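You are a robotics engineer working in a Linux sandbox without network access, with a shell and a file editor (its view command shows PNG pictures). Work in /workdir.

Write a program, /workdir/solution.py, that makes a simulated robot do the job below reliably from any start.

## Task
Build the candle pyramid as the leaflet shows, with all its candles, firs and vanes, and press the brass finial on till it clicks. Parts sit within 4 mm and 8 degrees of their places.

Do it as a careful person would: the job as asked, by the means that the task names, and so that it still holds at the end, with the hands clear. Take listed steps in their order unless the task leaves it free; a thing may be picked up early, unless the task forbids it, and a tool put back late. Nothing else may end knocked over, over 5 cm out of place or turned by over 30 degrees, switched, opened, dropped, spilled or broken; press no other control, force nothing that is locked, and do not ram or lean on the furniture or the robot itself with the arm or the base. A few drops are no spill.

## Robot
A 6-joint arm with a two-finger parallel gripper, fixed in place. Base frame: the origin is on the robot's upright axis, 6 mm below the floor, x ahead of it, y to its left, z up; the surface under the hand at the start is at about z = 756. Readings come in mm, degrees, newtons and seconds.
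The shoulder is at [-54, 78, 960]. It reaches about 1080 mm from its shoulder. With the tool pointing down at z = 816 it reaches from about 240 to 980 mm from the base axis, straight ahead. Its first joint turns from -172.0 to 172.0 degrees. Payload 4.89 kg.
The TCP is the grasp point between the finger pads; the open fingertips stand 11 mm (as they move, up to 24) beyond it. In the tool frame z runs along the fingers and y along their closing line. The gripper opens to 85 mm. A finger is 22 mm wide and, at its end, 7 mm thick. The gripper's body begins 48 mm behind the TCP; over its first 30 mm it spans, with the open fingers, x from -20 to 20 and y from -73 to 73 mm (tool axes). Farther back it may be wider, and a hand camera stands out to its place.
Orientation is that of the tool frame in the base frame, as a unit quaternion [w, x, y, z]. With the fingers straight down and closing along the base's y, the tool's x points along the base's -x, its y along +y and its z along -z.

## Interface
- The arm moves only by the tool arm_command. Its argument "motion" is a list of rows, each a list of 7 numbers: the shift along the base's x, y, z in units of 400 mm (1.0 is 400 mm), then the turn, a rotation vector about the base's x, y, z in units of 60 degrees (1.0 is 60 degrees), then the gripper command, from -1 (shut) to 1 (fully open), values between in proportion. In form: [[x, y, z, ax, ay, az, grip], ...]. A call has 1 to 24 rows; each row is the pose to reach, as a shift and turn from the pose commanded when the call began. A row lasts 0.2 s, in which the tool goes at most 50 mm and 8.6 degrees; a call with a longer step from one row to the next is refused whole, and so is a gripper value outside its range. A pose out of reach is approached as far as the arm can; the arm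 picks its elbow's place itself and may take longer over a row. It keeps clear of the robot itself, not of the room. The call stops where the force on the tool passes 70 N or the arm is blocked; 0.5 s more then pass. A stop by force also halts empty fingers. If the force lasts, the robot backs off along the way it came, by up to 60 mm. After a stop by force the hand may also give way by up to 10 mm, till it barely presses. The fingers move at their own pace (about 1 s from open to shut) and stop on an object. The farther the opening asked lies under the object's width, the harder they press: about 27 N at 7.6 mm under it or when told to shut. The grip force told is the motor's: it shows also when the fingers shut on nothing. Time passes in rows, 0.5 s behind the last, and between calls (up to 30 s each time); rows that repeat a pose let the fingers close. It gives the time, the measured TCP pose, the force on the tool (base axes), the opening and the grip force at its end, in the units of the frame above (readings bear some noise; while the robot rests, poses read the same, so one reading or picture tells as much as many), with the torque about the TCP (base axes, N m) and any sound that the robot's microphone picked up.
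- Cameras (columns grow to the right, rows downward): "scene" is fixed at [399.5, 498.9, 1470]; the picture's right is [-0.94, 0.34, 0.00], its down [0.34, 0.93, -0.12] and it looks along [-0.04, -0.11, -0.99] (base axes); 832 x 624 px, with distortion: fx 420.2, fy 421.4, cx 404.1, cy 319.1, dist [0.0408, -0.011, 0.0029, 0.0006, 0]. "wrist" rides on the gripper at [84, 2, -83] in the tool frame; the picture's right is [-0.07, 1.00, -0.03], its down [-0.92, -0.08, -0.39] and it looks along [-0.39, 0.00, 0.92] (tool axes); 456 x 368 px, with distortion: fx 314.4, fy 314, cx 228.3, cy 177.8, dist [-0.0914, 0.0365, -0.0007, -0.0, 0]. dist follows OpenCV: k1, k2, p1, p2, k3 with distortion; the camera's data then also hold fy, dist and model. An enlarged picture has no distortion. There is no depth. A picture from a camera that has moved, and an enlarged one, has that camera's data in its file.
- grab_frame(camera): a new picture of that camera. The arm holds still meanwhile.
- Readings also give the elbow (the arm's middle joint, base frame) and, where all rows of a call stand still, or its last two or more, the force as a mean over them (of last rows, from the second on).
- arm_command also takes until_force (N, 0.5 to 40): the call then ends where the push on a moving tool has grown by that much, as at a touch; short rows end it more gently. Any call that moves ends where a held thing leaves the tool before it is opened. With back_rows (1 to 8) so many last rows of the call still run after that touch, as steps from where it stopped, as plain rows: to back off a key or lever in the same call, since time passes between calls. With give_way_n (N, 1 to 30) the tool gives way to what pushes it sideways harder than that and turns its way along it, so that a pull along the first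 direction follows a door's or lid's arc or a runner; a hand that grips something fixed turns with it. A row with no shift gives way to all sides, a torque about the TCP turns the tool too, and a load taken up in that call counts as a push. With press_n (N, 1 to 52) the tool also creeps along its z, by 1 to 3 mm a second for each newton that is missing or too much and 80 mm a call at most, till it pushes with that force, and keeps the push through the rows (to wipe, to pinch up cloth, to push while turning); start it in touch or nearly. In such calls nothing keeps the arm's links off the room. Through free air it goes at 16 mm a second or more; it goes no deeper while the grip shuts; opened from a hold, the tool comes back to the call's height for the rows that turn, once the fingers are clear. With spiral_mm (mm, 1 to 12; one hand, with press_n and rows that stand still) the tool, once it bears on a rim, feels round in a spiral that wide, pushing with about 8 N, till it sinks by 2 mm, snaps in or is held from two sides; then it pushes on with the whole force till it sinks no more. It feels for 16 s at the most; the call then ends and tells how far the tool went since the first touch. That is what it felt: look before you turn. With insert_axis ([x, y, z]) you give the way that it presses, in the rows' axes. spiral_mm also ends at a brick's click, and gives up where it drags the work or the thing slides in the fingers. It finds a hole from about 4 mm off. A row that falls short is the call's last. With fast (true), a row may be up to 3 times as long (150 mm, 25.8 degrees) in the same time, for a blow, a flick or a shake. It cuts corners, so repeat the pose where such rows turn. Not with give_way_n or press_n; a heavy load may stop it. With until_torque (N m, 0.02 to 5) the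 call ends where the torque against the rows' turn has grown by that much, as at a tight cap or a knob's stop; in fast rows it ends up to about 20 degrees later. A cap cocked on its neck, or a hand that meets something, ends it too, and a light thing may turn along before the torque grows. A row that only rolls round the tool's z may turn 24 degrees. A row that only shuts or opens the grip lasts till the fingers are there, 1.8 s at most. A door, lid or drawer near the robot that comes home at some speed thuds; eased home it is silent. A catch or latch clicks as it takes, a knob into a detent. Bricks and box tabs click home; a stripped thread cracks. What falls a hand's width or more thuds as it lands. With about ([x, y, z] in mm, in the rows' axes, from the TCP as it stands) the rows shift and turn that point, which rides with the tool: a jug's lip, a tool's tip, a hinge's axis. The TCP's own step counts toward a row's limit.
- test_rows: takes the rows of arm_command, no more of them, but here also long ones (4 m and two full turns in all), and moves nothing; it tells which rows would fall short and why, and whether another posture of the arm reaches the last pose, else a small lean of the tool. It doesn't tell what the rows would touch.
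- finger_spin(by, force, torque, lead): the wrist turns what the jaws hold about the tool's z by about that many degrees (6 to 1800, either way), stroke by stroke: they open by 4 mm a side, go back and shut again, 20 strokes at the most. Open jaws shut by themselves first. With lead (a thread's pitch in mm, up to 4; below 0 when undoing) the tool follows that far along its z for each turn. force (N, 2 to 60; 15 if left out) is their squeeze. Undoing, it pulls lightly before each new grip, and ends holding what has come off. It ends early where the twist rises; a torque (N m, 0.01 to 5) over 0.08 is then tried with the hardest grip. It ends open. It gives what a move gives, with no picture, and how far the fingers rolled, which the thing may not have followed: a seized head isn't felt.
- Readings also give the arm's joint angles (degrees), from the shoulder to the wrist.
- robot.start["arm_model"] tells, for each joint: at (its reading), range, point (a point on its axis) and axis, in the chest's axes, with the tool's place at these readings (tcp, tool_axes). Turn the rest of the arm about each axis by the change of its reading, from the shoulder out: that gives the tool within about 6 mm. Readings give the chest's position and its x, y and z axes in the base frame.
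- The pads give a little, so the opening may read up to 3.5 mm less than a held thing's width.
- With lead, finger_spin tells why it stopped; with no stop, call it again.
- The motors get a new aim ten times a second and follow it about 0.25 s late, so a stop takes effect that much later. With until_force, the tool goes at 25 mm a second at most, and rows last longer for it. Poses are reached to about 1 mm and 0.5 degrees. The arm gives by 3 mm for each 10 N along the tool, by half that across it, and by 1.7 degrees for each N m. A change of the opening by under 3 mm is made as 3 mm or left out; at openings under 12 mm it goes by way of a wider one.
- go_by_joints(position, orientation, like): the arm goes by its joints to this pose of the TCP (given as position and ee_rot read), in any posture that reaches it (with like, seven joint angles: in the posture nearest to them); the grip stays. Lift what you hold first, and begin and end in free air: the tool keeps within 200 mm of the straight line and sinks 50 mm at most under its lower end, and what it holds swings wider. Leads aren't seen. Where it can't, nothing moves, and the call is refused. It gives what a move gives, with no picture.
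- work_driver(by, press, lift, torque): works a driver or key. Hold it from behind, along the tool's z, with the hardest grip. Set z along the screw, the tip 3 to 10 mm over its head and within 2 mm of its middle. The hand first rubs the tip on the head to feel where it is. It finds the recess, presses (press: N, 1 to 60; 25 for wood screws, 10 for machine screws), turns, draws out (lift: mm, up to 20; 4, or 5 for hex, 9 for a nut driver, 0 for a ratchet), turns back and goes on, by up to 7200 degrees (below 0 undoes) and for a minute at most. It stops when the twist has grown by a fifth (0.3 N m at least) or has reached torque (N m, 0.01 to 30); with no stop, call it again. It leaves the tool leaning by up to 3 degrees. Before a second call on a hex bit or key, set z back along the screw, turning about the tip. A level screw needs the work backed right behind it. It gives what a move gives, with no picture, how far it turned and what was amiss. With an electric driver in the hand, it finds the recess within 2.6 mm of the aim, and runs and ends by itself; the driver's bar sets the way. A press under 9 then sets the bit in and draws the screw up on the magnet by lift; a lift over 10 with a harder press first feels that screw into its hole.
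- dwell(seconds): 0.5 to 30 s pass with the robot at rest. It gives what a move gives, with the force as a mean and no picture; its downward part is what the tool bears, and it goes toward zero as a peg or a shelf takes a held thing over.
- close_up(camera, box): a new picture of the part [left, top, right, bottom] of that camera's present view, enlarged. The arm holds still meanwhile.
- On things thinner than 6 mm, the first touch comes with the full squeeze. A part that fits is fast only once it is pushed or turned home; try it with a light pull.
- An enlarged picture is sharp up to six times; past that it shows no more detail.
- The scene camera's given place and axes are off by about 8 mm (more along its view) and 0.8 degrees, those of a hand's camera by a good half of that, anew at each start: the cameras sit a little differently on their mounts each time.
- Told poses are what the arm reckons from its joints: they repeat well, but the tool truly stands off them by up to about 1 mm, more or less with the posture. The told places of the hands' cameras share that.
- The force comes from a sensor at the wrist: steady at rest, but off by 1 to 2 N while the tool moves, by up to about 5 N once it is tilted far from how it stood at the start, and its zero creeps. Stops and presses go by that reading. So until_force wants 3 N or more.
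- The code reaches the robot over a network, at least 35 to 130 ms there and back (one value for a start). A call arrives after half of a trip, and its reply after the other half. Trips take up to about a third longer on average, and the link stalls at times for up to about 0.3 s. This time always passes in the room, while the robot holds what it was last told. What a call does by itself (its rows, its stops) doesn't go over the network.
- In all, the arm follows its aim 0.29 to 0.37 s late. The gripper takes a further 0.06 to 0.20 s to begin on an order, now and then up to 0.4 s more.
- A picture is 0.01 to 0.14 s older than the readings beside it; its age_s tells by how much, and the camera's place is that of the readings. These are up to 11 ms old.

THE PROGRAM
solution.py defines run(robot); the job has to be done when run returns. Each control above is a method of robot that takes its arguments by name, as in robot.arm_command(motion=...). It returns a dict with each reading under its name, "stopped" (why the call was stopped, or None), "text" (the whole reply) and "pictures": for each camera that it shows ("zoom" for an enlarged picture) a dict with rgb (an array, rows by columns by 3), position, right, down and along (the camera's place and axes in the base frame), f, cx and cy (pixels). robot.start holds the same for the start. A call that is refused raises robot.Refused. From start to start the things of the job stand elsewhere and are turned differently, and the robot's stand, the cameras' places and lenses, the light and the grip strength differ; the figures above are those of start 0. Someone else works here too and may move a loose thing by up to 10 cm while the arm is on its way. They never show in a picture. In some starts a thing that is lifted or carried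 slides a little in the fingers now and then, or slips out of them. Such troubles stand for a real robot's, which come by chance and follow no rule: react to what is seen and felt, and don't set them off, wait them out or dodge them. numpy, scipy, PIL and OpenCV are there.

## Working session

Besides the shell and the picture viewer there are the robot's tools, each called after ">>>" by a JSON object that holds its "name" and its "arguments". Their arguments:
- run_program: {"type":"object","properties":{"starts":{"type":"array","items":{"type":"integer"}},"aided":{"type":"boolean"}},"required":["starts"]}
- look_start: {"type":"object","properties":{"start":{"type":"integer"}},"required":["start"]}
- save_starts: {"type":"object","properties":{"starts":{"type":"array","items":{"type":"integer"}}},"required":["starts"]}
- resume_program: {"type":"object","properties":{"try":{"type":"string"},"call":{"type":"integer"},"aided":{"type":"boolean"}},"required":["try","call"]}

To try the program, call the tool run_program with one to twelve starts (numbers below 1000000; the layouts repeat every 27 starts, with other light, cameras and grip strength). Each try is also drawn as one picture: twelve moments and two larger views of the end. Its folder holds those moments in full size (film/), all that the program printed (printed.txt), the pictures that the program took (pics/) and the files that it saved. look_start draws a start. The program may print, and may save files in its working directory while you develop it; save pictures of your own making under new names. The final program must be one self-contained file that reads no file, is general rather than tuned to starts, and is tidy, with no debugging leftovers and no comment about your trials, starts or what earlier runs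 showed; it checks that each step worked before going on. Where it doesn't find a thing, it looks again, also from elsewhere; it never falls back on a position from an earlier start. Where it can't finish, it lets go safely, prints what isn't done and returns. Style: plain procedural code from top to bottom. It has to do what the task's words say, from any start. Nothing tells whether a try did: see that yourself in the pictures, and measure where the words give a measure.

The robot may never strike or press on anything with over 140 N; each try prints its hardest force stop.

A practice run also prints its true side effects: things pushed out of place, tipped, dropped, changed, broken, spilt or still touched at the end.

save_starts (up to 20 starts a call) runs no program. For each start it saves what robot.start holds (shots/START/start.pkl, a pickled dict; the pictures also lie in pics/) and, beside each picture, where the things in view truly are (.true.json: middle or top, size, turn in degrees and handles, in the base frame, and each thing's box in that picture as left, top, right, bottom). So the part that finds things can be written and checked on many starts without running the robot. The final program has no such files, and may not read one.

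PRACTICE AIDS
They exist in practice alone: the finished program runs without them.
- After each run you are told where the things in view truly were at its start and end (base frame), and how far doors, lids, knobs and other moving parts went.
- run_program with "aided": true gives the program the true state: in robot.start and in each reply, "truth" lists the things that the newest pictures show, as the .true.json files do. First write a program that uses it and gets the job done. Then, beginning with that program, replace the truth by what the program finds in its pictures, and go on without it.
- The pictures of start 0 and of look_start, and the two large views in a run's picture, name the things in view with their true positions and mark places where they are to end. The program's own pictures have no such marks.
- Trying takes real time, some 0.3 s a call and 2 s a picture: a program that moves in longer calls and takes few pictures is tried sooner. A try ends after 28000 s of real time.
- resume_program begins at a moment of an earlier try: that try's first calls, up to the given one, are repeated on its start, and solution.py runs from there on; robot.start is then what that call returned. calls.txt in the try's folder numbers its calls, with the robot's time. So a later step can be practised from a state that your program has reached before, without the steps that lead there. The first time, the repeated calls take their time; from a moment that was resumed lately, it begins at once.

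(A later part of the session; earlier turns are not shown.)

```bash
cd /workdir && cat src/50_survey.py src/60_plan.py src/70_places.py src/72_push.py
```

```text
# ---------------------------------------------------------------- surveying the table

TABLE_HEIGHT = 756.0  # roughly; the pictures give the true one
TABLE = (-450, -250), (450, 380)  # the corners of the ground round the mat's middle where parts may lie


def mat_guesses(view):
    """Poses where an orange plate lies in a blue mat on a table that is not blue, the likeliest first."""
    cell, cells = 8.0, np.arange(-140, 141)
    ground = np.stack([*np.meshgrid(cells * cell, cells * cell), np.full((len(cells),) * 2, TABLE_HEIGHT + 12)], -1)
    spots, _ = project(view, ground)
    colour = sample(view["rgb"], spots) + np.float32(8)
    seen = (in_picture(view, spots) & (norm(ground[..., :2]) > 220)).astype(np.float32)
    blue = np.clip(np.log(colour[..., 2] / colour[..., 0]), -1.0, 0.3) * seen
    x, y = np.meshgrid(*[np.arange(-52, 53) * cell] * 2)
    guesses = []
    for yaw in range(-180, 180, 3):
        cos, sin = np.cos(np.radians(yaw)), np.sin(np.radians(yaw))
        u, v = x * cos + y * sin, y * cos - x * sin
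        mat, plate = np.maximum(abs(u) - 330, abs(v) - 148), np.maximum(abs(u - 10) - 105, abs(v - 42) - 62)
        means = []
        for zone in (plate < -8, (plate > 12) & (plate < 45), (mat < 0) & (plate > 12), (mat > 5) & (mat < 35)):
            kernel = (zone / zone.sum()).astype(np.float32)
            share = cv2.filter2D(seen, -1, kernel, borderType=cv2.BORDER_CONSTANT)
            mean = cv2.filter2D(blue, -1, kernel, borderType=cv2.BORDER_CONSTANT) / np.maximum(share, 0.01)
            means.append(np.where(share > 0.45, mean, np.nan))
        score = np.nan_to_num(np.maximum(means[1] - means[0], 0) * np.maximum(means[2] - means[3], 0))
        best = np.unravel_index(score.argmax(), score.shape)
        guesses.append((np.sqrt(score[best]), shift(*ground[best] - 4 * Z) @ turn(Z * yaw)))
    distinct = []
    for score, pose in sorted(guesses, key=lambda guess: -guess[0]):
        if score > 0.2 and all(norm(pose[:3, 3] - other[:3, 3]) > 200 for _, other in distinct):
            distinct.append((score, pose))
    return distinct


def facing(point, offset=0.0):
    """The tool's heading at that point with its last joint turned by the offset."""
    return posture(shift(*point))[0][0, 0] + offset


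def overview(mat):
    """Wide pictures of the mat and the table round it, each spot from three sides."""
    spots = [(-270, 140), (-240, -70), (0, -80), (240, -70), (280, 110)]
    if norm(carry(mat, [-270, 140, 0]) - S["tool"][:3, 3]) > norm(carry(mat, [280, 110, 0]) - S["tool"][:3, 3]):
        spots.reverse()
    views, side = [], -np.sign(posture(S["tool"])[0][0, 5] + 1e-6)
    for offset in (115 * side, 0, -115 * side):
        for u, v in spots:
            target = carry(mat, [u, v, 0])
            if travel(viewpoint(target, 365, facing(target, offset))):
                views.append(snap())
        spots.reverse()
    return views


def base_views(middle):
    """Closer pictures of the base, with the hand leaning all ways."""
    views, side = [], -np.sign(posture(S["tool"])[0][0, 5] + 1e-6)
    for offset, lean in ((150, (0, -12)), (80, (0, 18)), (60, (18, -24)), (0, (0, 20)), (-60, (-18, -24)), (-80, (0, 18))):
        if travel(viewpoint(middle, 330, facing(middle, offset * side), (lean[0] * side, lean[1]))):
            views.append(snap([middle], 120))
    return views


def find_base(rough, points, wide, close):
    """Finds the base, which gives the kit's size and the height of the mat. Tells whether it is there."""
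    local = carry(inv(rough), points)
    heights = local[(abs(local[:, :2] - [12, 42]) < [95, 50]).all(1), 2]
    if len(heights) < 10:
        return False
    make_shapes(0.96)
    S["ground"] = rough @ shift(z=np.median(heights))
    stack = stack_clues(wide, (-180, -110), (200, 190), [0])
    guesses = scan(stack, "base", [np.eye(4)], np.ones(stack["cells"].shape[:2]), 3, range(-12, 13, 2))
    fits = [fit(new_thing("base", pose), wide + close, (9, 9, 9, 0, 0, 5), 6, pose, growth=0.05) for _, pose in guesses]
    base = max(fits, key=lambda thing: thing["support"], default={"support": 0})
    if base["support"] < 0.35:
        return False
    make_shapes(0.96 * norm(base["pose"][:3, 0]))
    S["base"] = dict(new_thing("base", level(base["pose"])), built=True)
    S["ground"] = S["base"]["pose"] @ shift(z=-BASE_THICKNESS * S["scale"])
    S["things"] = [S["base"]]
    return True


def find_furniture(views):
    """Finds the mat, whose middle becomes the origin of the ground, the racks on it and the leaflet behind it."""
    stack = stack_clues(views, (-480, -330), (480, 400), [0, 7, 13, *range(30, 250, 20)])
    blue, score = clue_maps(stack, "blue")[2], 0
    for side in (-1, 1):
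        x, y = np.array(MAT) * S["scale"] - MAT_BORDER + 4 * side
        band = spread(ring(oblong(-x, x, -y, y), 0), np.roll(ring(oblong(-x, x, -y, y), 0), -1, 0), 8)[0]
        score -= correlate(stack, blue, band, np.full(len(band), side))
    score[norm(stack["cells"]) > 110] = -np.inf
    S["ground"] = S["ground"] @ shift(*stack["cells"].reshape(-1, 2)[score.argmax()])
    edge = beyond_mat(carry(stack["frame"], np.dstack([stack["cells"], np.zeros(score.shape)])))
    behind = (edge > 0) & (stack["cells"][..., 1] > 100)
    guesses = [fit(new_thing("leaflet", pose), views, (9, 9, 2, 0.5, 0, 3), 8, level(pose))
               for _, pose in scan(stack, "leaflet", [shift(z=-4) @ turn(X * 60)], behind, 5, range(-16, 17))]
    guesses += [fit(new_thing(kind, pose @ shift(along)), views, (5, 5, 0.3, 0, 0, 4), around=S["things"]) for kind in RACKS
                for _, pose in scan(stack, kind, [np.eye(4)], edge < -35, 9, range(76, 105, 2)) for along in (-7, 0, 7)]
    accept([judge(guess, views, []) for guess in guesses], 0.2, 0)


def survey():
    """Finds the base, the furniture round it and the parts. Tells whether the base was found."""
    for swing in (0, 40, -80):
        if swing:
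            travel(turn_about(S["shoulder"], Z * swing) @ S["tool"])
        for _, rough in mat_guesses(snap(camera="scene"))[:2]:
            wide, close = overview(rough), base_views(carry(rough, [12, 42, 17]))
            if len(wide + close) > 8 and find_base(rough, calibrate(wide + close), wide, close):
                find_furniture(wide)
                search(STEPS, wide, *TABLE)
                return True
    return False


# ---------------------------------------------------------------- planning grasps

# Where each part may be held: x and z in its own frame, how far the closing line is rolled from its y about its x,
# and how far it is then swung about its z.
HOLDS = {"candle": [(0, 54, 0, 0)], "turntable": [(0, 22, 0, swing) for swing in range(0, 120, 15)],
         "fir": [(0, 13, 0, 0)], "shaft": [(0, 98, 0, 0), (0, 60, 0, 0)], "pillar": [(0, 85, 0, 0), (0, 107, 0, 0)],
         "crossbar": [(x, 6, 0, 0) for x in (0, 25, -25, 50, -50, 70, -70)],
         "hub": [(0, 8, 0, swing) for swing in range(0, 60, 15)],
         "vane": [(6.5, 5, 0, 0), (6.5, 5, 180, 0), (16, 5, 90, 0), (16, 5, 270, 0), (0, -7, 180, 90)],
         "finial": [(0, 15, 0, 0), (0, 15, 90, 0)]}
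SKEWS = {"vane": (0, 15, -15, 30, -30, 42, -42), "crossbar": (0, 7, -7, 14, -14)}  # how far the pads may stand askew on flat sides
PITCHES = [45, -45, 55, -55, *range(-70, 71, 10)]  # how the hand may lean about the closing line
DEPTHS = (-6, -4.5, -3, -1.5, 0, 1.2, 2.5, 4, 5.5, 10, 18)  # how far the fingertips may go past the hold
PLAY = 6.5  # how much wider than a part the fingers open


def pinch(points, aside, depth):
    """Where along y pads close on the points when their tips go this deep, and a cost for how poorly they hold."""
    between = points[(abs(points[:, 0] - aside) < 11) & (points[:, 2] < depth) & (points[:, 2] > depth - 37.5)]
    low, high = between[:, 1].min(initial=99), between[:, 1].max(initial=-99)
    if not 5 < high - low < 75:
        return low, high, np.inf
    patches = [between[abs(between[:, 1] - side) < 0.04] for side in (low, high)]
    length = max(norm(np.ptp(patch, axis=0)) for patch in patches)
    bites = np.array([depth - patch[:, 2].min() for patch in patches])
    return low, high, 50 / length + (16 / (bites + 0.5)).sum() if length > 1.8 and bites.max() > 1.2 else np.inf


@functools.cache
def grasps(kind):
    """Ways to hold a part: the tool's pose in the part's frame and the width there, as it is taken and once the pads
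    have set it square, and a cost."""
    shape, found = S["shapes"][kind], []
    points = np.vstack([shape["points"], surface(kind)])
    for (x, z, roll, swing), skew, pitch in itertools.product(HOLDS[kind], SKEWS.get(kind, [0]), PITCHES):
        if kind not in ROUND and z > 0 and abs(pitch) > (45 if kind == "crossbar" else 30) or roll % 180 and abs(skew) > 15:
            continue
        frame, square = (shift(x * S["scale"], 0, z * S["scale"]) @ turn(Z * swing) @ turn(X * (roll + extra))
                         @ turn(Y * (180 + pitch)) for extra in (skew, 0))
        local = carry(inv(frame), points)
        for aside, depth in itertools.product((0, 6, -6) if kind in ROUND or z < 0 else [0], DEPTHS):
            low, high, cost = pinch(local, aside, depth)
            endwise = kind == "finial" and roll > 0
            if cost == np.inf or endwise and high - low < 35 * S["scale"] or kind == "vane" and depth < -3:
                continue
            taken = held = {"tool": frame @ shift(aside, (low + high) / 2, depth - fingertip(high - low)), "width": high - low}
            if skew:
                low, high, _ = pinch(carry(inv(square), points), aside, max(depth, -3))
                held = {"tool": square @ shift(aside, (low + high) / 2, depth - fingertip(high - low)), "width": high - low}
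            if gap(taken["tool"], taken["width"] + PLAY, shape["skin"]) > (0.5 if roll else 2):
                cost += 0.3 * abs(aside) + 0.25 * abs(x) + 0.03 * max(0, pitch) + 25 * endwise + 20 * (abs(skew) > 30)
                cost += (0.3 if kind == "vane" and not roll else 0.8) * abs(skew)
                for flip in (0, 180) if kind == "vane" else [0]:
                    found.append({"taken": dict(taken, tool=taken["tool"] @ turn(Z * flip)), "cost": cost + flip / 36,
                                  "held": dict(held, tool=held["tool"] @ turn(Z * flip))})
    return found


def alike(kind):
    """The turns of a part that leave it looking the same."""
    turns = np.array([turn(Z * spin) for spin in range(0, 360, 15 if kind in ROUND else PERIOD.get(kind, 360))])
    if kind in ("pillar", "crossbar"):
        return np.vstack([turns, turns @ turn_about(S["shapes"][kind]["middle"], X * 180)])
    return turns


def strain(tools):
    """A cost for each tool pose from its lean and from the arm's posture; infinite where the arm can't take it."""
    lean, (joints, stretch, _, _) = angle_between(tools[:, :3, 2], -Z), posture(tools)
    cost = (0.2 * lean + 0.002 * lean ** 2 + 0.004 * abs(joints[:, 5]) + 0.3 * np.maximum(0, joints[:, 2] - 140)
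            + 0.1 * np.maximum(0, 25 - stretch))
    allowed = reachable(tools, 3) & reachable(shift(z=20) @ tools, 3) & (lean < 58) & (abs(joints[:, 5]) < 168)
    return np.where(allowed, cost, np.inf)


def crowding(tool, width, points, limit):
    """A cost for how closely the hand passes other things at a grasp and on its way there."""
    corners = carry(tool, np.vstack([hand_corners(round(width)), hand_corners(round(width + PLAY))]))
    tight = over_ground(corners).min()
    if tight < 1:
        return np.inf
    points = points[points[:, 2] > corners[:, 2].min() - 2.5]
    beside, room = points[points[:, 2] > corners[:, 2].min()], 10.0
    tight = min(tight, gap(tool, width, points, 2.5), gap(tool, width + PLAY, points, 2.5))
    for rise in (0, 12, 28, 50, 80, 120):
        pose = drawn_in(shift(*way_out(tool) * rise) @ tool, 5) if rise > 30 else shift(*way_out(tool) * rise) @ tool
        room = gap(pose, width + PLAY, beside, room)
        cost = 4 * (2.5 - tight) + 0.17 * (10 - room) ** 2
        if tight < 0.9 or room < 1.3 or cost > limit:
            return np.inf
    return cost if arm_gap(tool, beside) > 15 else np.inf


def best_pose(poses, grasp, points, limit=np.inf):
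    """The cost and the index of that pose of a part in which this grasp is easiest."""
    tools, best = poses @ grasp["tool"], (np.inf, None)
    costs = strain(tools) + S["dice"].random(len(tools)) * min(3 * S["setbacks"], 8)
    for k in np.argsort(costs):
        if costs[k] < limit:
            total = costs[k] + crowding(tools[k], grasp["width"], points, limit - costs[k])
            if total < limit:
                best, limit = (total, k), total - 0.3
    return best


def near_obstacles(thing, poses):
    points = obstacles(thing)
    distance = cKDTree(poses[:, :2, 3]).query(points[:, :2])[0]
    return points[distance < thing["shape"]["radius"] + 70 + 2 * np.maximum(0, points[:, 2] - poses[:, 2, 3].min())]


def least_strain(poses, options, stage):
    """For each of the grasps, its least strain over the poses of a part."""
    tools = np.reshape([grasp[stage]["tool"] for grasp in options], (-1, 1, 4, 4))
    return strain((poses @ tools).reshape(-1, 4, 4)).reshape(-1, len(poses)).min(1)


def plan(thing, start, places, limit=np.inf, any_will_do=False):
    """The cheapest way to take the thing in the start pose and bring it to one of the places, or None."""
    if not len(places):
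        return None
    turns, options = alike(thing["kind"]), [grasp for grasp in grasps(thing["kind"]) if grasp["cost"] < limit]
    starts, ends = start @ turns, np.vstack([place @ turns for place in places])
    here, there, best = near_obstacles(thing, starts), near_obstacles(thing, ends), None
    before = least_strain(starts, options, "taken")
    after = least_strain(ends, options, "held") + [grasp["cost"] for grasp in options]
    for k in np.argsort(before + after):
        if before[k] + after[k] >= limit:
            break
        grasp = options[k]
        taking, first = best_pose(starts, grasp["taken"], here, limit - after[k])
        if first is not None:
            putting, last = best_pose(ends, grasp["held"], there, limit - grasp["cost"] - taking)
            if last is not None:
                best = {"taken": turns[first] @ grasp["taken"]["tool"], "held": turns[first] @ grasp["held"]["tool"],
                        "widths": (grasp["held"]["width"], grasp["taken"]["width"]), "place": last // len(turns),
                        "cost": grasp["cost"] + taking + putting}
                limit = 0 if any_will_do else best["cost"] - 1
    return best


# ---------------------------------------------------------------- where the parts go

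# For each part: the part that carries it, its seats on that part and how deep it goes on or in.
SEATS = {"candle": ("base", [shift(*cup) for cup in CUPS], 14),
         "turntable": ("base", [shift(z=3)], 12),
         "fir": ("turntable", [seat @ shift(z=-7) for seat in FIR_SEATS], 7),
         "shaft": ("turntable", [shift(z=15.8)], 18),
         "pillar": ("base", [shift(*post, -15) for post in POSTS], 15),
         "crossbar": ("base", [shift(z=100)], 62),
         "hub": ("shaft", [shift(z=115)], 28),
         "vane": ("hub", VANE_SEATS, 10),
         "finial": ("shaft", [shift(z=131)], 12)}
ROTOR_ROOM = 185  # from this far off the pyramid's axis the hand gets down past the vanes


def built(*kinds):
    return [thing for thing in S["things"] if thing["kind"] in kinds and thing["built"]]


def loose(*kinds):
    return [thing for thing in S["things"] if thing["kind"] in kinds and not thing["built"]]


def true_seat(kind, number):
    """A seat's pose, leaning as the part that carries it does."""
    carrier, seats, _ = SEATS[kind]
    return built(carrier)[0]["pose"] @ shift(*seats[number][:3, 3] * (S["scale"] - 1)) @ seats[number]


def seat_pose(kind, number):
    """The upright pose to which a part is brought."""
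    pose = level(true_seat(kind, number))
    if kind != "vane":
        pose[:3, :3] = S["base"]["pose"][:3, :3]
    if kind == "crossbar":
        left, right = sorted((top_of(pillar) for pillar in built("pillar")), key=lambda top: top @ pose[:3, 0])
        pose = shift(*true_seat("hub", 0)[:2, 3], pose[2, 3]) @ turn(Z * bearing(right - left))
    if kind in ("hub", "finial"):
        pose[:2, 3] = top_of(built("shaft")[0])[:2]
    return pose


def top_of(thing):
    """The upper end of a round part's axis."""
    return max(carry(thing["pose"], [0 * Z, 2 * thing["shape"]["middle"]]), key=lambda end: end[2])


def free_seats(kind):
    return [number for number in range(STEPS[kind]) if all(thing["seat"] != number for thing in built(kind))]


def free_spots(thing, rest):
    """Roomy places on the mat, clear of the pyramid's vanes, to put a thing down so that it rests in the given way."""
    tree = cKDTree(obstacles(thing)[:, :2])
    rest = shift(*-carry(rest, thing["shape"]["middle"])[:2]) @ rest
    outline = thing["shape"]["skin"][::len(thing["shape"]["skin"]) // 30]
    places = np.array([S["ground"] @ shift(u, v) for u in range(-300, 301, 15) for v in range(-135, 136, 15)])
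    in_reach = reachable([shift(*place[:3, 3] + 30 * Z) @ pointing_down(facing(place[:3, 3])) for place in places], 50)
    upright, spots = thing["kind"] in ROUND and rest[2, 2] > 0.99, []
    for yaw in [0] if upright else range(0, 360, 30):
        poses = places @ turn(Z * yaw) @ rest
        room = np.array([tree.query(carry(pose, outline)[:, :2])[0].min() for pose in poses]) * in_reach
        if thing["kind"] == "finial":
            room *= norm(places[:, :2, 3] - S["base"]["pose"][:2, 3]) > ROTOR_ROOM + 10
        for _ in range(6 if upright else 2):
            if room.max() > 12:
                spots.append(poses[room.argmax()])
                room *= norm(places[:, :2, 3] - places[room.argmax(), :2, 3]) > 50
    return spots


def plan_to_spot(thing, spots):
    """A plan to put the thing down on one of the spots, if need be from a little above it; or None."""
    for rise in (0, 4, 9):
        found = plan(thing, thing["pose"], [shift(z=rise) @ spot for spot in spots])
        if found:
            return dict(found, spot=shift(z=rise) @ spots[found["place"]])
    return None


def plan_relay(thing, goals, limit):
    """A plan to lay the thing where it can be taken anew and brought to one of the goals at that cost; or None."""
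    kind = thing["kind"]
    rest = lying_vane(VANE_ROLL) if kind == "vane" else resting(kind, turn(Y * LYING.get(kind, 0)))
    return plan_to_spot(thing, [spot for spot in free_spots(thing, rest) if plan(thing, spot, goals, limit - 4, True)])


def plan_roll(vane):
    """A plan to lay a vane on a free spot, rolled as far as can be toward the way it usually lies; or None."""
    off = wrap(np.degrees(np.arctan2(vane["pose"][2, 1], vane["pose"][2, 2])) - VANE_ROLL + 20) - 20
    for share in (0.2, 0.4, 0.7, 1):
        found = plan_to_spot(vane, free_spots(vane, lying_vane(VANE_ROLL + off * share)))
        if found:
            return found
    return None


def plan_part(thing):
    """A plan that brings the part to a free seat, else to a spot on the way; None if it can't be taken.

    The finial is first stood up on the mat, since the hand can't lean over the vanes.
    """
    kind, free = thing["kind"], free_seats(thing["kind"])
    balancing = [number for number in free if kind == "vane" and number ^ 1 not in free]
    easy, hard = (30, 45) if kind == "crossbar" else (50, 140)
    found = plan(thing, thing["pose"], [seat_pose(kind, number) for number in balancing], easy)
    if found:
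        return dict(found, seat=balancing[found["place"]])
    standing_up = kind == "finial" and (free_seats("vane") or thing["pose"][2, 2] < 0.95)
    goals = free_spots(thing, np.eye(4)) if standing_up else [seat_pose(kind, number) for number in free]
    for limit in (easy + 3 * S["setbacks"], hard):
        found = plan(thing, thing["pose"], goals, limit)
        if found:
            return dict(found, spot=goals[found["place"]]) if standing_up else dict(found, seat=free[found["place"]])
        found = plan_relay(thing, goals, limit) if limit == hard or not thing.get("laid") else None
        if found:
            return found
    return plan_roll(thing) if kind == "vane" else None


# ---------------------------------------------------------------- making room by pushing

EASY_REACH = 880  # how far from the shoulder the hand can still point any way


def ease(pose, kind, points):
    """How well a part in this pose lies for taking: by the room round its best hold, less for being far off."""
    holds = carry(pose, [(x * S["scale"], 0, z * S["scale"]) for x, z, _, _ in HOLDS[kind] if z > 0])
    room = norm((points[points[:, 2] > holds[:, 2].min() - 4, None] - holds)[..., :2]).min(0, initial=38)
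    return (8 * np.sqrt(room) - 0.3 * np.maximum(0, norm((holds - S["shoulder"])[:, :2]) - EASY_REACH)).max()


def pushed(thing, point, way, length):
    """The poses that a thing goes through, every 5 mm, while a fingertip pushes that point of it along the ground."""
    pose, middle, poses = thing["pose"], middle_of(thing), []
    footprint = norm((carry(pose, thing["shape"]["skin"]) - middle)[:, :2]).mean()
    for _ in range(0, length, 5):
        lever = np.cross(Z, point - middle)
        step = shift(*way * 5) @ turn_about(point, Z * np.degrees(5 * lever @ way / (footprint ** 2 + lever @ lever)))
        pose, middle, point = step @ pose, carry(step, middle), carry(step, point)
        poses.append(pose)
    return poses


def pushes(part):
    """Pushes on the part from all sides, with what each gains for taking it."""
    outline = corners_of(part)[ConvexHull(corners_of(part)[:, :2]).vertices] * [1, 1, 0]
    points, sides, _ = spread(outline, np.roll(outline, -1, 0), 15)
    in_way, fixed = near_obstacles(part, part["pose"][None]), obstacles(part)
    fixed = fixed[norm(fixed - middle_of(part)) < part["shape"]["radius"] + 110]
    now, off_mat = ease(part["pose"], part["kind"], fixed), max(0, beyond_mat(middle_of(part)) + 15)
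    for point, way in zip(points, np.cross(Z, unit(np.roll(outline, -1, 0) - outline))[sides]):
        for count, pose in enumerate(pushed(part, point, way, 70 if part["kind"] == "crossbar" else 25), 1):
            if (depth_in(dict(part, pose=pose), in_way).max(initial=0) > 2.5 or norm(turn_between(part["pose"], pose)) > 35
                    or beyond_mat(carry(pose, part["shape"]["middle"])) > off_mat):
                break
            yield {"gain": ease(pose, part["kind"], fixed) - now - 0.3 * count, "point": point, "way": way,
                   "length": 5 * count + 3, "result": pose}


def pushing_pose(part, push):
    """The pose of the shut hand, 3 mm short of the part, from which it can make this push; or None."""
    point, way = push["point"], push["way"]
    own = carry(part["pose"], np.vstack([part["shape"]["skin"], part["shape"]["points"]]))
    points, outward = near_obstacles(part, part["pose"][None]), unit((point - S["shoulder"]) * [1, 1, 0])
    for height, lean, spin in itertools.product((2 - MAT_THICKNESS * S["scale"], 2, 9), range(0, 45, 8), (0, 180, 90, 270)):
        tool = turn(np.cross(outward, Z) * lean) @ pointing_down(bearing(way) + spin) @ shift(z=-fingertip(0))
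        tool = shift(*point[:2], S["ground"][2, 3] + height - carry(tool, hand_corners(round(PLAY)))[:, 2].min()) @ tool
        if strain(np.array([shift(*-way * 8) @ tool]))[0] < np.inf:
            start = next((shift(*-way * back) @ tool for back in range(8, 45) if gap(shift(*-way * back) @ tool, 0, own) > 2.5), tool)
            path = np.array([shift(*way * done) @ start for done in np.linspace(0, push["length"], 5)])
            bites = 0 < gap(start, 0, own - 2.5 * Z) < min(gap(start, 0, own) + 1.7, 5.5)
            if bites and strain(path).max() < np.inf and all(crowding(pose, 0, points, 20) < 20 for pose in path):
                return start
    return None


def plan_push(part):
    """A push after which the part lies better for taking; or None."""
    would_tip = part["kind"] in ROUND and abs(part["pose"][2, 2]) > 0.9
    if would_tip or part.get("pushes", 0) > 3:
        return None
    for push in sorted((push for push in pushes(part) if push["gain"] > 2), key=lambda option: -option["gain"]):
        start = pushing_pose(part, push)
        if start is not None:
            return dict(push, start=start)
    return None
```

```bash
cd /workdir && cat src/75_look.py; cat dev/lib.py dev/hooks.py dev/fn.sh dev/sum.sh
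```

```text
# ---------------------------------------------------------------- keeping track of things

# First guesses for a slide in the fingers: sideways, downward and turned about the closing line.
SLIDES = [(0, 0, 0), (0, 3, 0), (0, 7, 0), (0, 12, 0), (3, 1, 0), (-3, 1, 0), (0, 2, 5), (0, 2, -5), (0, 2, 13), (0, 2, -13)]
FAR_SLIDES = list(itertools.product((-5, 0, 5), range(-2, 15, 4), range(-63, 64, 9)))


def look(point, distance, yaw, aside=0.0):
    """Takes the hand camera to where it sees the point, farther off where things are in the way."""
    return travel_to_first((viewpoint(point, distance + extra, yaw + swing, aside=aside)
                            for extra in (0, 25, 50, 80, 120, 170) for swing in (0, 30, -30)), 20)


def heading(tool):
    return bearing(tool[:3, 1]) - 90


def close_views(things, yaw):
    """Enlarged pictures of the things from the left and from the right; from higher up while a tall part is missing."""
    points = np.vstack([corners_of(thing) for thing in things])
    middle = (points.min(0) + points.max(0)) / 2
    distance = 175 + norm(points - middle).max() + 90 * any(map(missing, ("shaft", "pillar")))
    return [snap(points, 10) for aside in (-0.33, 0.33) if look(middle, distance, yaw, aside)]


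def riders(thing):
    """The thing and the parts built on it that move with it."""
    kinds = {"base": STEPS, "turntable": ["fir"], "hub": ["vane"]}.get(thing["kind"], [])
    return [thing, *built(*kinds)] if thing["built"] else [thing]


def displace(things, change):
    for thing in things:
        thing["pose"] = change @ thing["pose"]


def find_spin(thing, views):
    """Turns a hub or a turntable about its axis so that its free holes lie on the spots that differ most from its top."""
    kind, seats = {"turntable": ("fir", FIR_SEATS), "hub": ("vane", VANE_SEATS)}.get(thing["kind"], (None, []))
    holes = [seat for number, seat in enumerate(seats) if number in free_seats(kind)]
    if not holes:
        return
    spins = np.arange(-PERIOD[thing["kind"]] / 2, PERIOD[thing["kind"]] / 2)
    patch = np.vstack([carry(hole, ring(circle(2)[::8], 0)) for hole in holes]) * S["scale"]
    points = np.array([carry(thing["pose"] @ turn(Z * spin), patch) for spin in spins])
    odd, count = 0 * spins, 0 * spins + 3
    for view in views:
        spots = project(view, points)[0]
        seen = in_picture(view, spots) & ~hidden(view, np.vstack(points), [thing, *others(thing)]).reshape(len(spins), -1)
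        if seen.any():
            logs = np.log(sample(view["rgb"], spots) + np.float32(10))
            odd += (np.minimum(1, norm(logs - np.median(logs[seen], axis=0))) * seen).sum(1)
            count += seen.sum(1)
    share = odd / count
    if share.max() > max(0.5, 0.2 + share[len(spins) // 2]):
        displace(riders(thing), thing["pose"] @ turn(Z * spins[share.argmax()]) @ inv(thing["pose"]))


def refit(thing, views, slack, reach=3.0, start=None):
    """A judged fit of a known thing, from its pose or from another."""
    find_spin(thing, views)
    around, guess = others(thing), thing if start is None else dict(thing, pose=start)
    found = judge(fit(guess, views, slack, reach, around=around), views, around)
    log_fit(thing, found, views)  #DEV
    return found


def settle(thing, found):
    """Takes over a fitted pose if the pictures bear it out, and tells whether they do."""
    sound = found["support"] > (0.33 if thing["built"] else 0.4) and found["merit"] > 0.15 and found["shown"] > 12
    if sound:
        displace(riders(thing), found["pose"] @ inv(thing["pose"]))
    return sound


def locate(thing, views):
    """Fits a thing closely, from several first guesses. Tells whether it is still about where it was."""
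    around, middle = others(thing), middle_of(thing)
    flips = [turn_about(thing["shape"]["middle"], X * flip) for flip in ((0, 180) if thing["kind"] == "finial" else [0])]
    near = [shift(*offset) for offset in (0 * X, 3 * X, -3 * X, 3 * Y, -3 * Y, 3 * Z, -3 * Z)]
    far = [shift(*S["dice"].normal(0, 5, 3)) @ turn_about(middle, S["dice"].normal(0, 8, 3)) for _ in range(25)]
    for changes in (near, near + far):
        fits = [fit(dict(thing, pose=change @ thing["pose"] @ flip), views, (5, 5, 4, 8, 8, 8), around=around)
                for change in changes for flip in flips]
        fits = [one for one in fits if thing["built"] or has_room(one, around)] or [dict(fits[0], support=0.0)]
        found = judge(max(fits, key=lambda one: one["support"]), views, around)
        if found["support"] > 0.5:
            break
    log_fit(thing, found, views)  #DEV
    if settle(thing, found) and thing["kind"] in ("turntable", "hub"):
        found = refit(thing, views, (1, 1, 1, 2, 2, 4), 1.5)
    return settle(thing, found)


def measure(thing, yaw):
    return locate(thing, close_views([thing], yaw))


def forget(thing):
    """Strikes a part off the known things, so that it is searched for again. Returns its kind."""
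    S["things"] = others(thing)
    S["lost"].append(thing)
    if S["held"] is thing:
        S["held"] = None
    return thing["kind"]


def look_round(point):
    """Wide pictures of the ground round a point from four sides, and the corners of that patch."""
    spot = carry(inv(S["ground"]), point) * [1, 1, 0]
    point, side = carry(S["ground"], spot), np.sign(posture(S["tool"])[0][0, 5] + 1e-6)
    if not S["held"]:
        set_grip(85)
    views = [snap() for offset in (-100 * side, 100 * side) for aside in (-0.25, 0.25)
             if look(point, 330, facing(point, offset), aside)]
    return views, np.maximum(spot[:2] - 230, TABLE[0]), np.minimum(spot[:2] + 230, TABLE[1])


def find_base_again():
    """Searches for the base round the place where it was. The mat and what is on it are taken to have gone with it."""
    base, frame = S["base"], inv(S["ground"]) @ S["base"]["pose"]
    views, low, high = look_round(middle_of(base))
    stack = stack_clues(views, low, high, frame[2, 3] + np.arange(-16, 17, 4))
    yaws = bearing(frame[:3, 0]) + np.arange(-60, 61, 2)
    guesses = scan(stack, "base", [shift(z=frame[2, 3])], np.ones(stack["cells"].shape[:2]), 3, yaws)
    fits = [refit(base, views, (5, 5, 0.5, 0, 0, 3), 4, pose) for _, pose in guesses]
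    if settle(base, max(fits, key=lambda found: found["support"], default={"support": 0})):
        on_mat = [thing for thing in loose(*STEPS, *RACKS) if beyond_mat(middle_of(thing)) < 0]
        displace(on_mat, base["pose"] @ inv(S["ground"] @ frame))
        S["ground"] = base["pose"] @ inv(frame)


def find_lost():
    """Searches round the places where things were last seen."""
    while S["lost"]:
        thing = S["lost"].pop()
        if missing(thing["kind"]):
            views, low, high = look_round(middle_of(thing))
            search([thing["kind"]], views, low, high)
            log_search(thing["kind"], views)  #DEV


def check_surroundings(thing, yaw):
    """Makes sure that the loose parts round this one stand where they are thought to, and finds those that don't."""
    if look(middle_of(thing), 320, yaw):
        view = snap()
        for part in loose(*STEPS):
            distance = norm(middle_of(part) - middle_of(thing))
            if part is not thing and distance < 220 and in_picture(view, project(view, corners_of(part))[0]).all():
                found = refit(part, [view], (2, 2, 1, 2, 2, 3))
                if found["shown"] > 20 and found["support"] < 0.25 and not measure(part, yaw):
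                    forget(part)
    find_lost()


def hold_view():
    """An enlarged picture of the held part, with the tool's pose at which it was taken."""
    corners = corners_of(S["held"])
    return dict(snap(corners[carry(inv(S["tool"]), corners)[:, 2] > -30], 10), hand=S["tool"])


def grip_frame():
    """A frame where the pads touch the held part, with y along the closing line and z as far downward as it can be."""
    tool = S["tool"]
    local = carry(inv(tool) @ S["held"]["pose"], S["held"]["shape"]["skin"])
    off_pad = np.maximum(0, abs(local[:, ::2] - [0, fingertip(S["width"]) - 18.75]) - [11, 18.75])
    nearness = abs(local[:, 1]) - 5 * norm(off_pad)
    frame = shift(*carry(tool, local[nearness > nearness.max() - 0.7].mean(0) * [1, 0, 1]))
    frame[:3, :3] = np.c_[np.cross(tool[:3, 1], -way_out(tool)), tool[:3, 1], -way_out(tool)]
    return frame


def find_skew(askew):
    """Finds how far the pads have set the held part square, from the pose in the hand that it had when they met it."""
    thing, tool, view = S["held"], S["tool"], hold_view()
    around, frame = others(thing), grip_frame()
    fits = [fit(dict(thing, pose=tool @ between(thing["in hand"], askew, share)), [view], (0.5, 1.5, 2, 6, 4, 6), 3, frame, around)
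            for share in np.arange(0, 2.3, 0.2)]
    best = max(fits, key=lambda found: found["support"] + 0.07 * (found is fits[0]))
    log_hold(thing, fits[0], best, best, [view])  #DEV
    thing.update({"pose": best["pose"], "in hand": inv(tool) @ best["pose"], "view": view})


def is_pinched(thing):
    low, high, _ = pinch(carry(inv(S["tool"]) @ thing["pose"], thing["shape"]["skin"]), 0, fingertip(S["width"]) + 1.5)
    return high - low > S["width"] - 2


def grain_match(thing, view, last):
    """How well the wood grain on the held part agrees between two pictures if it has not moved, up to 1."""
    points = carry(thing["pose"], surface(thing["kind"]))
    spots = project(view, points)[0], project(last, carry(last["hand"] @ inv(view["hand"]), points))[0]
    seen = in_picture(view, spots[0]) & in_picture(last, spots[1]) & ~hidden(view, points, [thing])
    if seen.sum() < 50:
        return 0.0
    grains = []
    for picture, places, play in zip((view, last), spots, (np.arange(-0.6, 0.7, 0.2), [0])):
        zoom = picture["f"] / picture["distance"]
        logs = cv2.GaussianBlur(np.log(picture["rgb"].sum(-1, dtype=np.float32) + 30), (0, 0), 0.4 * zoom)
        grain = np.tanh(6 * zoom * sample(cv2.Sobel(logs, -1, 0, 1), places[seen] + np.outer(play, [0, zoom])[:, None]))
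        grains.append(unit(grain - grain.mean(1, keepdims=True)))
    return (grains[0] @ grains[1][0]).max()


def check_hold():
    """Finds how the held part sits in the fingers. A slide counts if it shows in this picture and not in the last."""
    thing, tool, view = S["held"], S["tool"], hold_view()
    last, around, frame = thing["view"], others(thing), grip_frame()

    def fit_from(x, z, pitch, slack, reach):
        start = frame @ shift(x, 0, z) @ turn(Y * pitch) @ inv(frame) @ thing["pose"]
        found = fit(dict(thing, pose=start), [view], slack, reach, frame, around)
        back = last["hand"] @ inv(tool)
        before = fit(dict(thing, pose=back @ found["pose"]), [last], (0.05, 1, 0.05, 1, 0.1, 1), 1, back @ frame, around)
        return dict(found, gain=found["support"] - before["support"])

    def score(found):
        slide = inv(frame) @ found["pose"] @ inv(thing["pose"]) @ frame
        rise = max(0, -slide[2, 3], (middle_of(found) - middle_of(thing))[2])
        return found["support"] + 0.7 * found["gain"] - 0.02 * (abs(slide[0, 3]) + rise) - 0.2 * abs(slide[0, 2])

    def has_slid(found):
        doubt = 0.2 + min(0.15, 0.015 * norm(turn_between(firm["pose"], found["pose"])))
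        return (found["gain"] > firm["gain"] + doubt and found["support"] > firm["support"] + 0.07
                and found["shown"] > 15 and (middle_of(found) - middle_of(thing))[2] < 2 and is_pinched(found))

    best = firm = fit_from(0, 0, 0, (0.15, 1, 0.2, 2, 0.4, 3), 1.5)
    if firm["shown"] < 15:
        return
    unmoved, fits = fit_from(0, 0, 0, [0] * 6, 1), [firm]
    for guesses in () if thing["kind"] == "vane" and grain_match(thing, view, last) > 0.55 else (SLIDES, FAR_SLIDES):
        fits = [fit_from(x, z, pitch, (0.3 + 0.5 * abs(x), 1, 4, 2, 1 + abs(pitch), 2), 3.5) for x, z, pitch in guesses]
        best = max([best, *filter(has_slid, fits)], key=score)
        if best is firm and firm["support"] > max(0.45, unmoved["support"] - unmoved["gain"] - 0.15):
            break
    log_hold(thing, firm, max(fits, key=score), best, [view, last])  #DEV
    if best["support"] < 0.25:
        raise Mishap(f"the {thing['kind']} can't be made out in the fingers")
    thing.update({"pose": best["pose"], "in hand": inv(tool) @ best["pose"], "view": view})


import glob,pickle,json,time,sys,os
for _f in sorted(glob.glob('/workdir/src/*.py')): exec(compile(open(_f).read(),_f,'exec'))
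np.set_printoptions(suppress=True,linewidth=200,precision=2)
def load(start):
    D=pickle.load(open(sorted(glob.glob(f'/workdir/runs/*_start{start}/survey.pkl'))[-1],'rb')); S.clear(); S.update(D['S']); return D
def mont(ims,cols,w=456,out='/workdir/dev/a.png',names=None):
    ims=[cv2.resize(i,(w,int(i.shape[0]*w/i.shape[1])),interpolation=cv2.INTER_AREA) for i in ims]; h=max(i.shape[0] for i in ims)
    M=np.zeros((h*(-(-len(ims)//cols)),w*cols,3),np.uint8)
    for k,i in enumerate(ims):
        i=np.ascontiguousarray(i); cv2.putText(i,str(names[k] if names else k),(3,12),0,0.42,(255,255,0),1,cv2.LINE_AA)
        M[h*(k//cols):h*(k//cols)+i.shape[0],w*(k%cols):w*(k%cols+1)]=i
    cv2.imwrite(out,M[...,::-1])
def loadc(start):
    """calibrated survey"""
    D=pickle.load(open(f'/workdir/cache/c{start}.pkl','rb')); S.clear(); S.update(D['S']); [v.update(distance=330) for v in D['V']+D['B']]; return D
def pmap(f,xs):
    import multiprocessing as mp
    cv2.setNumThreads(1)
    with mp.Pool(2) as p: return p.map(f,xs,1)
def overlay(view,things,around=(),k=2,crop=None):
    im=cv2.resize(view['rgb'],None,fx=k,fy=k,interpolation=cv2.INTER_CUBIC)
    for t in things:
        ch,tr=visible_edges(view,t,[a for a in around if a is not t],500)
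        for p,w in zip(project(view,carry(t['pose'],t['shape']['points'][ch]))[0],tr):
            cv2.circle(im,tuple((((p+.5)*k-.5)*16).astype(int).tolist()),12,(0,255,0) if w==1 else (0,255,255),-1,cv2.LINE_AA,4)
    if crop is not None:
        p=project(view,corners_of(crop))[0]*k; c=(p.min(0)+p.max(0))/2; r=int(np.ptp(p,axis=0).max()*.6+8*k)
        im=cv2.getRectSubPix(im,(2*r,2*r),tuple(np.clip(c,0,np.array(im.shape[1::-1])-1).tolist()))
    return im
shapes=make_shapes
def loads(start):
    D=loadc(start); S.update(pickle.load(open(f'/workdir/cache/s{start}.pkl','rb'))); return D
def best_views(V,t,n):
    ok=[v for v in V if in_picture(v,project(v,middle_of(t)[None])[0],20)[0] and not hidden(v,middle_of(t)[None],[])[0]]
    return sorted(ok,key=lambda v:norm(v['eye'][:3,3]-middle_of(t)))[:n]
def upto(s,kind):
    D=loads(s); S.update(dice=np.random.default_rng(0),setbacks=0,held=None)
    for f in (grasps,surface,hand_boxes,hand_corners): f.cache_clear()
    for k in STEPS:
        if k==kind: break
        for n,t in enumerate(loose(k)): t.update(pose=seat_pose(k,n),seat=n,built=True)
    return D
def desc(g): T=g['tool']; return f"c{g['cost']:.0f} p{np.degrees(np.arcsin(T[0,2])):.0f} r{np.degrees(np.arctan2(T[1,2],-T[2,2])):.0f} tip{carry(T,Z*fingertip(g['width'])).round(1)} w{g['width']:.1f}"
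def why(t,poses,G=None,n=4,stage='taken'):
    pts=near_obstacles(t,poses); R=[]
    for g in G or grasps(t['kind']):
        g=dict(g[stage],cost=g['cost'])
        T=poses@g['tool']; c=strain(T)
        for k in np.flatnonzero(c<np.inf):
            w=g['width']; cs=carry(T[k],np.vstack([hand_corners(round(w)),hand_corners(round(w+PLAY))])); gr=over_ground(cs).min()
            if gr<0: R.append((gr-1,gr,0,0,0,g,T[k])); continue
            b=pts[pts[:,2]>cs[:,2].min()]
            a=min(gap(T[k],w,pts),gap(T[k],w+PLAY,pts)); room=min(gap(shift(*way_out(T[k])*r)@T[k],w+PLAY,b) for r in (0,12,28,50,80)) if a>0 else 0
            ag=arm_gap(T[k],b) if room>0 else 0
            R.append((min(gr,a,room,ag/10)+.01*min(gr,2),gr,a,room,ag,g,T[k]))
    print(' reachable',len(R))
    for r in sorted(R,key=lambda r:-r[0])[:n]: print('  ground %.1f gap %.1f room %.1f arm %.0f'%r[1:5],desc(r[5]),'lean %.0f'%angle_between(r[6][:3,2],-Z))


import pickle, time, os
np.set_printoptions(suppress=True, linewidth=200, precision=2)
DEV = dict(n=0, t0=time.time(), t=0, calls=0)
def log(*a):
    with open('log.txt', 'a') as f: print(f"[{DEV['t']:.0f}|{time.time()-DEV['t0']:.0f}|c{DEV['calls']}]", *a, file=f)
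_print = print
def print(*a, **k):
    _print(*a, **k)
    if not k: log('PRINT', *a)
class Counting:
    def __init__(s, r): s.r = r; s.Refused = r.Refused; s.start = r.start
    def __getattr__(s, n):
        def f(**k):
            DEV['calls'] += 1; return getattr(s.r, n)(**k)
        return f
def log_reply(r, o, aim, touching):
    DEV['t'] = r['time']
    extra = {k: v for k, v in r.items() if k not in ('time','position','ee_rot','force','torque','grip_width','grasp_force','joint angles','elbow','chest position','chest axes','text','pictures','stopped','mean force','truth') and not k.startswith('joints allow') and 'as much as was asked' not in str(v)}
    if o or extra or r['stopped'] or touching and S['held']:
        log('  mv', o or '', np.array(r['position']), 'e', (S['tool'] - aim)[:3, 3].round(1), 'F', S['force'], 'T', r['torque'], 'w', r['grip_width'], (r['stopped'] or '')[:60], str(extra)[:400] if extra else '')
def slim(v): return {k: v[k] for k in ('rgb','f','centre','eye','tool','width','distance','hand') if k in v}
def bare(t): return {k: v for k, v in t.items() if k not in ('shape', 'view')}
def dump(tag, **k):
    DEV['n'] += 1; os.makedirs('d', exist_ok=True)
    pickle.dump(dict(k, tag=tag, scale=S['scale'], ground=S['ground'], things=[bare(t) for t in S['things']]), open(f"d/{DEV['n']:03d}.pkl", 'wb')); return f"#{DEV['n']}"
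def delta(a, b, R=np.eye(3)):
    return f"d{(middle_of(b)-middle_of(a))@R} r{(turn_between(a['pose'], b['pose'])@R).round(1)} s{b['support']:.2f}"+(f" g{b['gain']:.2f}" if 'gain' in b else '')
def log_fit(t, f, views):
    if len(views) == 1 and views[0]['f'] < 340 and f['support'] > .3 and not t['built']: return
    log(dump('fit', views=[slim(v) for v in views], before=bare(t), found=bare(f)), 'fit', t['kind'], len(views), delta(t, f), f"m{f['merit']:.2f} n{f['shown']:.0f} tilt{angle_between(f['pose'][:3,2],Z):.1f} z{(f['pose'][2,3]-S['ground'][2,3])/S['scale']:.1f}")
def log_hold(t, firm, slid, f, views):
    R = S['tool'][:3, :3]
    log(dump('hold', views=[slim(v) for v in views], before=bare(t), found=bare(f)), 'hold', delta(t, firm, R), '| slid', delta(t, slid, R), '' if f['pose'] is firm['pose'] else 'SLID '+delta(t, f, R))
def log_pic(t, tag):
    v = snap([t['pose'][:3, 3] if t['pose'][2, 2] > 0 else carry(t['pose'], 2*t['shape']['middle'])], {'crossbar': 90, 'hub': 45, 'turntable': 60}.get(t['kind'], 22))
    log(dump(tag, views=[slim(v)], found=bare(t), before=bare(t)), tag)
def log_search(kind, views):
    log(dump('search', views=[slim(v) for v in views]), 'search', kind, [(carry(inv(S['ground']), middle_of(t)).round(), round(float(t['merit']), 2)) for t in loose(kind)])
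def log_plan(t, c):
    if 'way' in c: return log('plan push', t['kind'], f"gain {c['gain']:.0f} length {c['length']} lean {angle_between(c['start'][:3,2],-Z):.0f}", c['way'] @ S['ground'][:3, :3])
    c = dict(c, grasp=c['taken'], width=c['widths'][1]); T = t['pose'] @ c['grasp']
    log('plan', t['kind'], carry(inv(S['ground']), middle_of(t)).round(), f"cost {c['cost']:.0f} w {c['width']:.1f} lean {angle_between(T[:3,2],-Z):.0f} seat {c.get('seat')} tip", carry(c['grasp'], Z*fingertip(c['width'])).round(1))
def log_state(kind):
    st = {k: v for k, v in S.items() if k not in ('robot', 'shapes', 'things', 'base', 'lost')}
    os.makedirs('st', exist_ok=True)
    pickle.dump(dict(st, things=[bare(t) for t in S['things']], lost=[bare(t) for t in S['lost']]), open(f"st/{DEV['calls']}.pkl", 'wb')); log('=====', kind)
def resumed(robot):
    S['robot'] = Counting(robot)
    if robot.start['time'] < 1: return False
    path = open('/workdir/dev/resume.txt').read().strip(); S.update(pickle.load(open(path, 'rb'))); make_shapes(S['scale'])
    DEV['calls'] = int(os.path.basename(path)[:-4])
    for t in S['things'] + S['lost']: t['shape'] = S['shapes'][t['kind']]
    S['base'] = S['things'][0]; note(robot.start); S.setdefault('aim', S['tool']); return True
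L () 
{ 
    grep -v "  mv" runs/$1*/log.txt | awk -F'[c\\]]' -v a=$2 -v b=$3 '$2>=a && $2<=b' | cut -c1-${4:-170} | sed 's/^\[[0-9]*|[0-9]*|/[/'
}
M(){ cat runs/$1*/log.txt | awk -F"[c\\\\]]" -v a=$2 -v b=$3 "\$2>=a && \$2<=b" | cut -c1-${4:-190} | sed "s/^\[[0-9]*|[0-9]*|/[/"; }; export OMP_NUM_THREADS=1
#!/bin/bash
# sum.sh RUN -> one line per event worth noting
for r in /workdir/runs/$1*; do echo "== ${r##*/}"; python3 - "$r/log.txt" <<'P'
import sys,re
out=[]
for l in open(sys.argv[1]):
    m=re.match(r'\[(\d+)\|(\d+)\|c(\d+)\] (.*)',l.rstrip())
    if not m: continue
    t,rt,c,x=m.groups()
    if x.startswith('PRINT'): out.append(f"\n  c{c} {x[6:]}")
    elif x.startswith('plan push'): out.append(f"c{c}:PUSH({x[10:18]})")
    elif x.startswith('plan'):
        k=x.split()[1]; co=re.search(r'cost (\d+).*lean (\d+) seat (\w+)',x); out.append(k[:3]+('R' if co[3]=='None' else '')+(f"[{co[1]}/{co[2]}]" if int(co[1])>33 else ''))
    elif 'SLID' in x: out.append(x.split()[0]+'SLID')
    elif x.endswith('stuck'): out.append('x')
    elif ' search ' in x: out.append('search')
    elif x.startswith('seated'):
        v=[float(a) for a in re.search(r'\[(.*?)\]',x)[1].split()]; ti=float(re.search(r'tilt ([\d.]+)',x)[1])
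        if sum(a*a for a in v)>1.5**2 or ti>3.5: out.append(f"c{c}off{v}t{ti}")
    elif 'stopped' in x and 'until_force' not in x: out.append(f"c{c}STOP")
print(' '.join(out),f"t{t}/{rt}")
P
done
```

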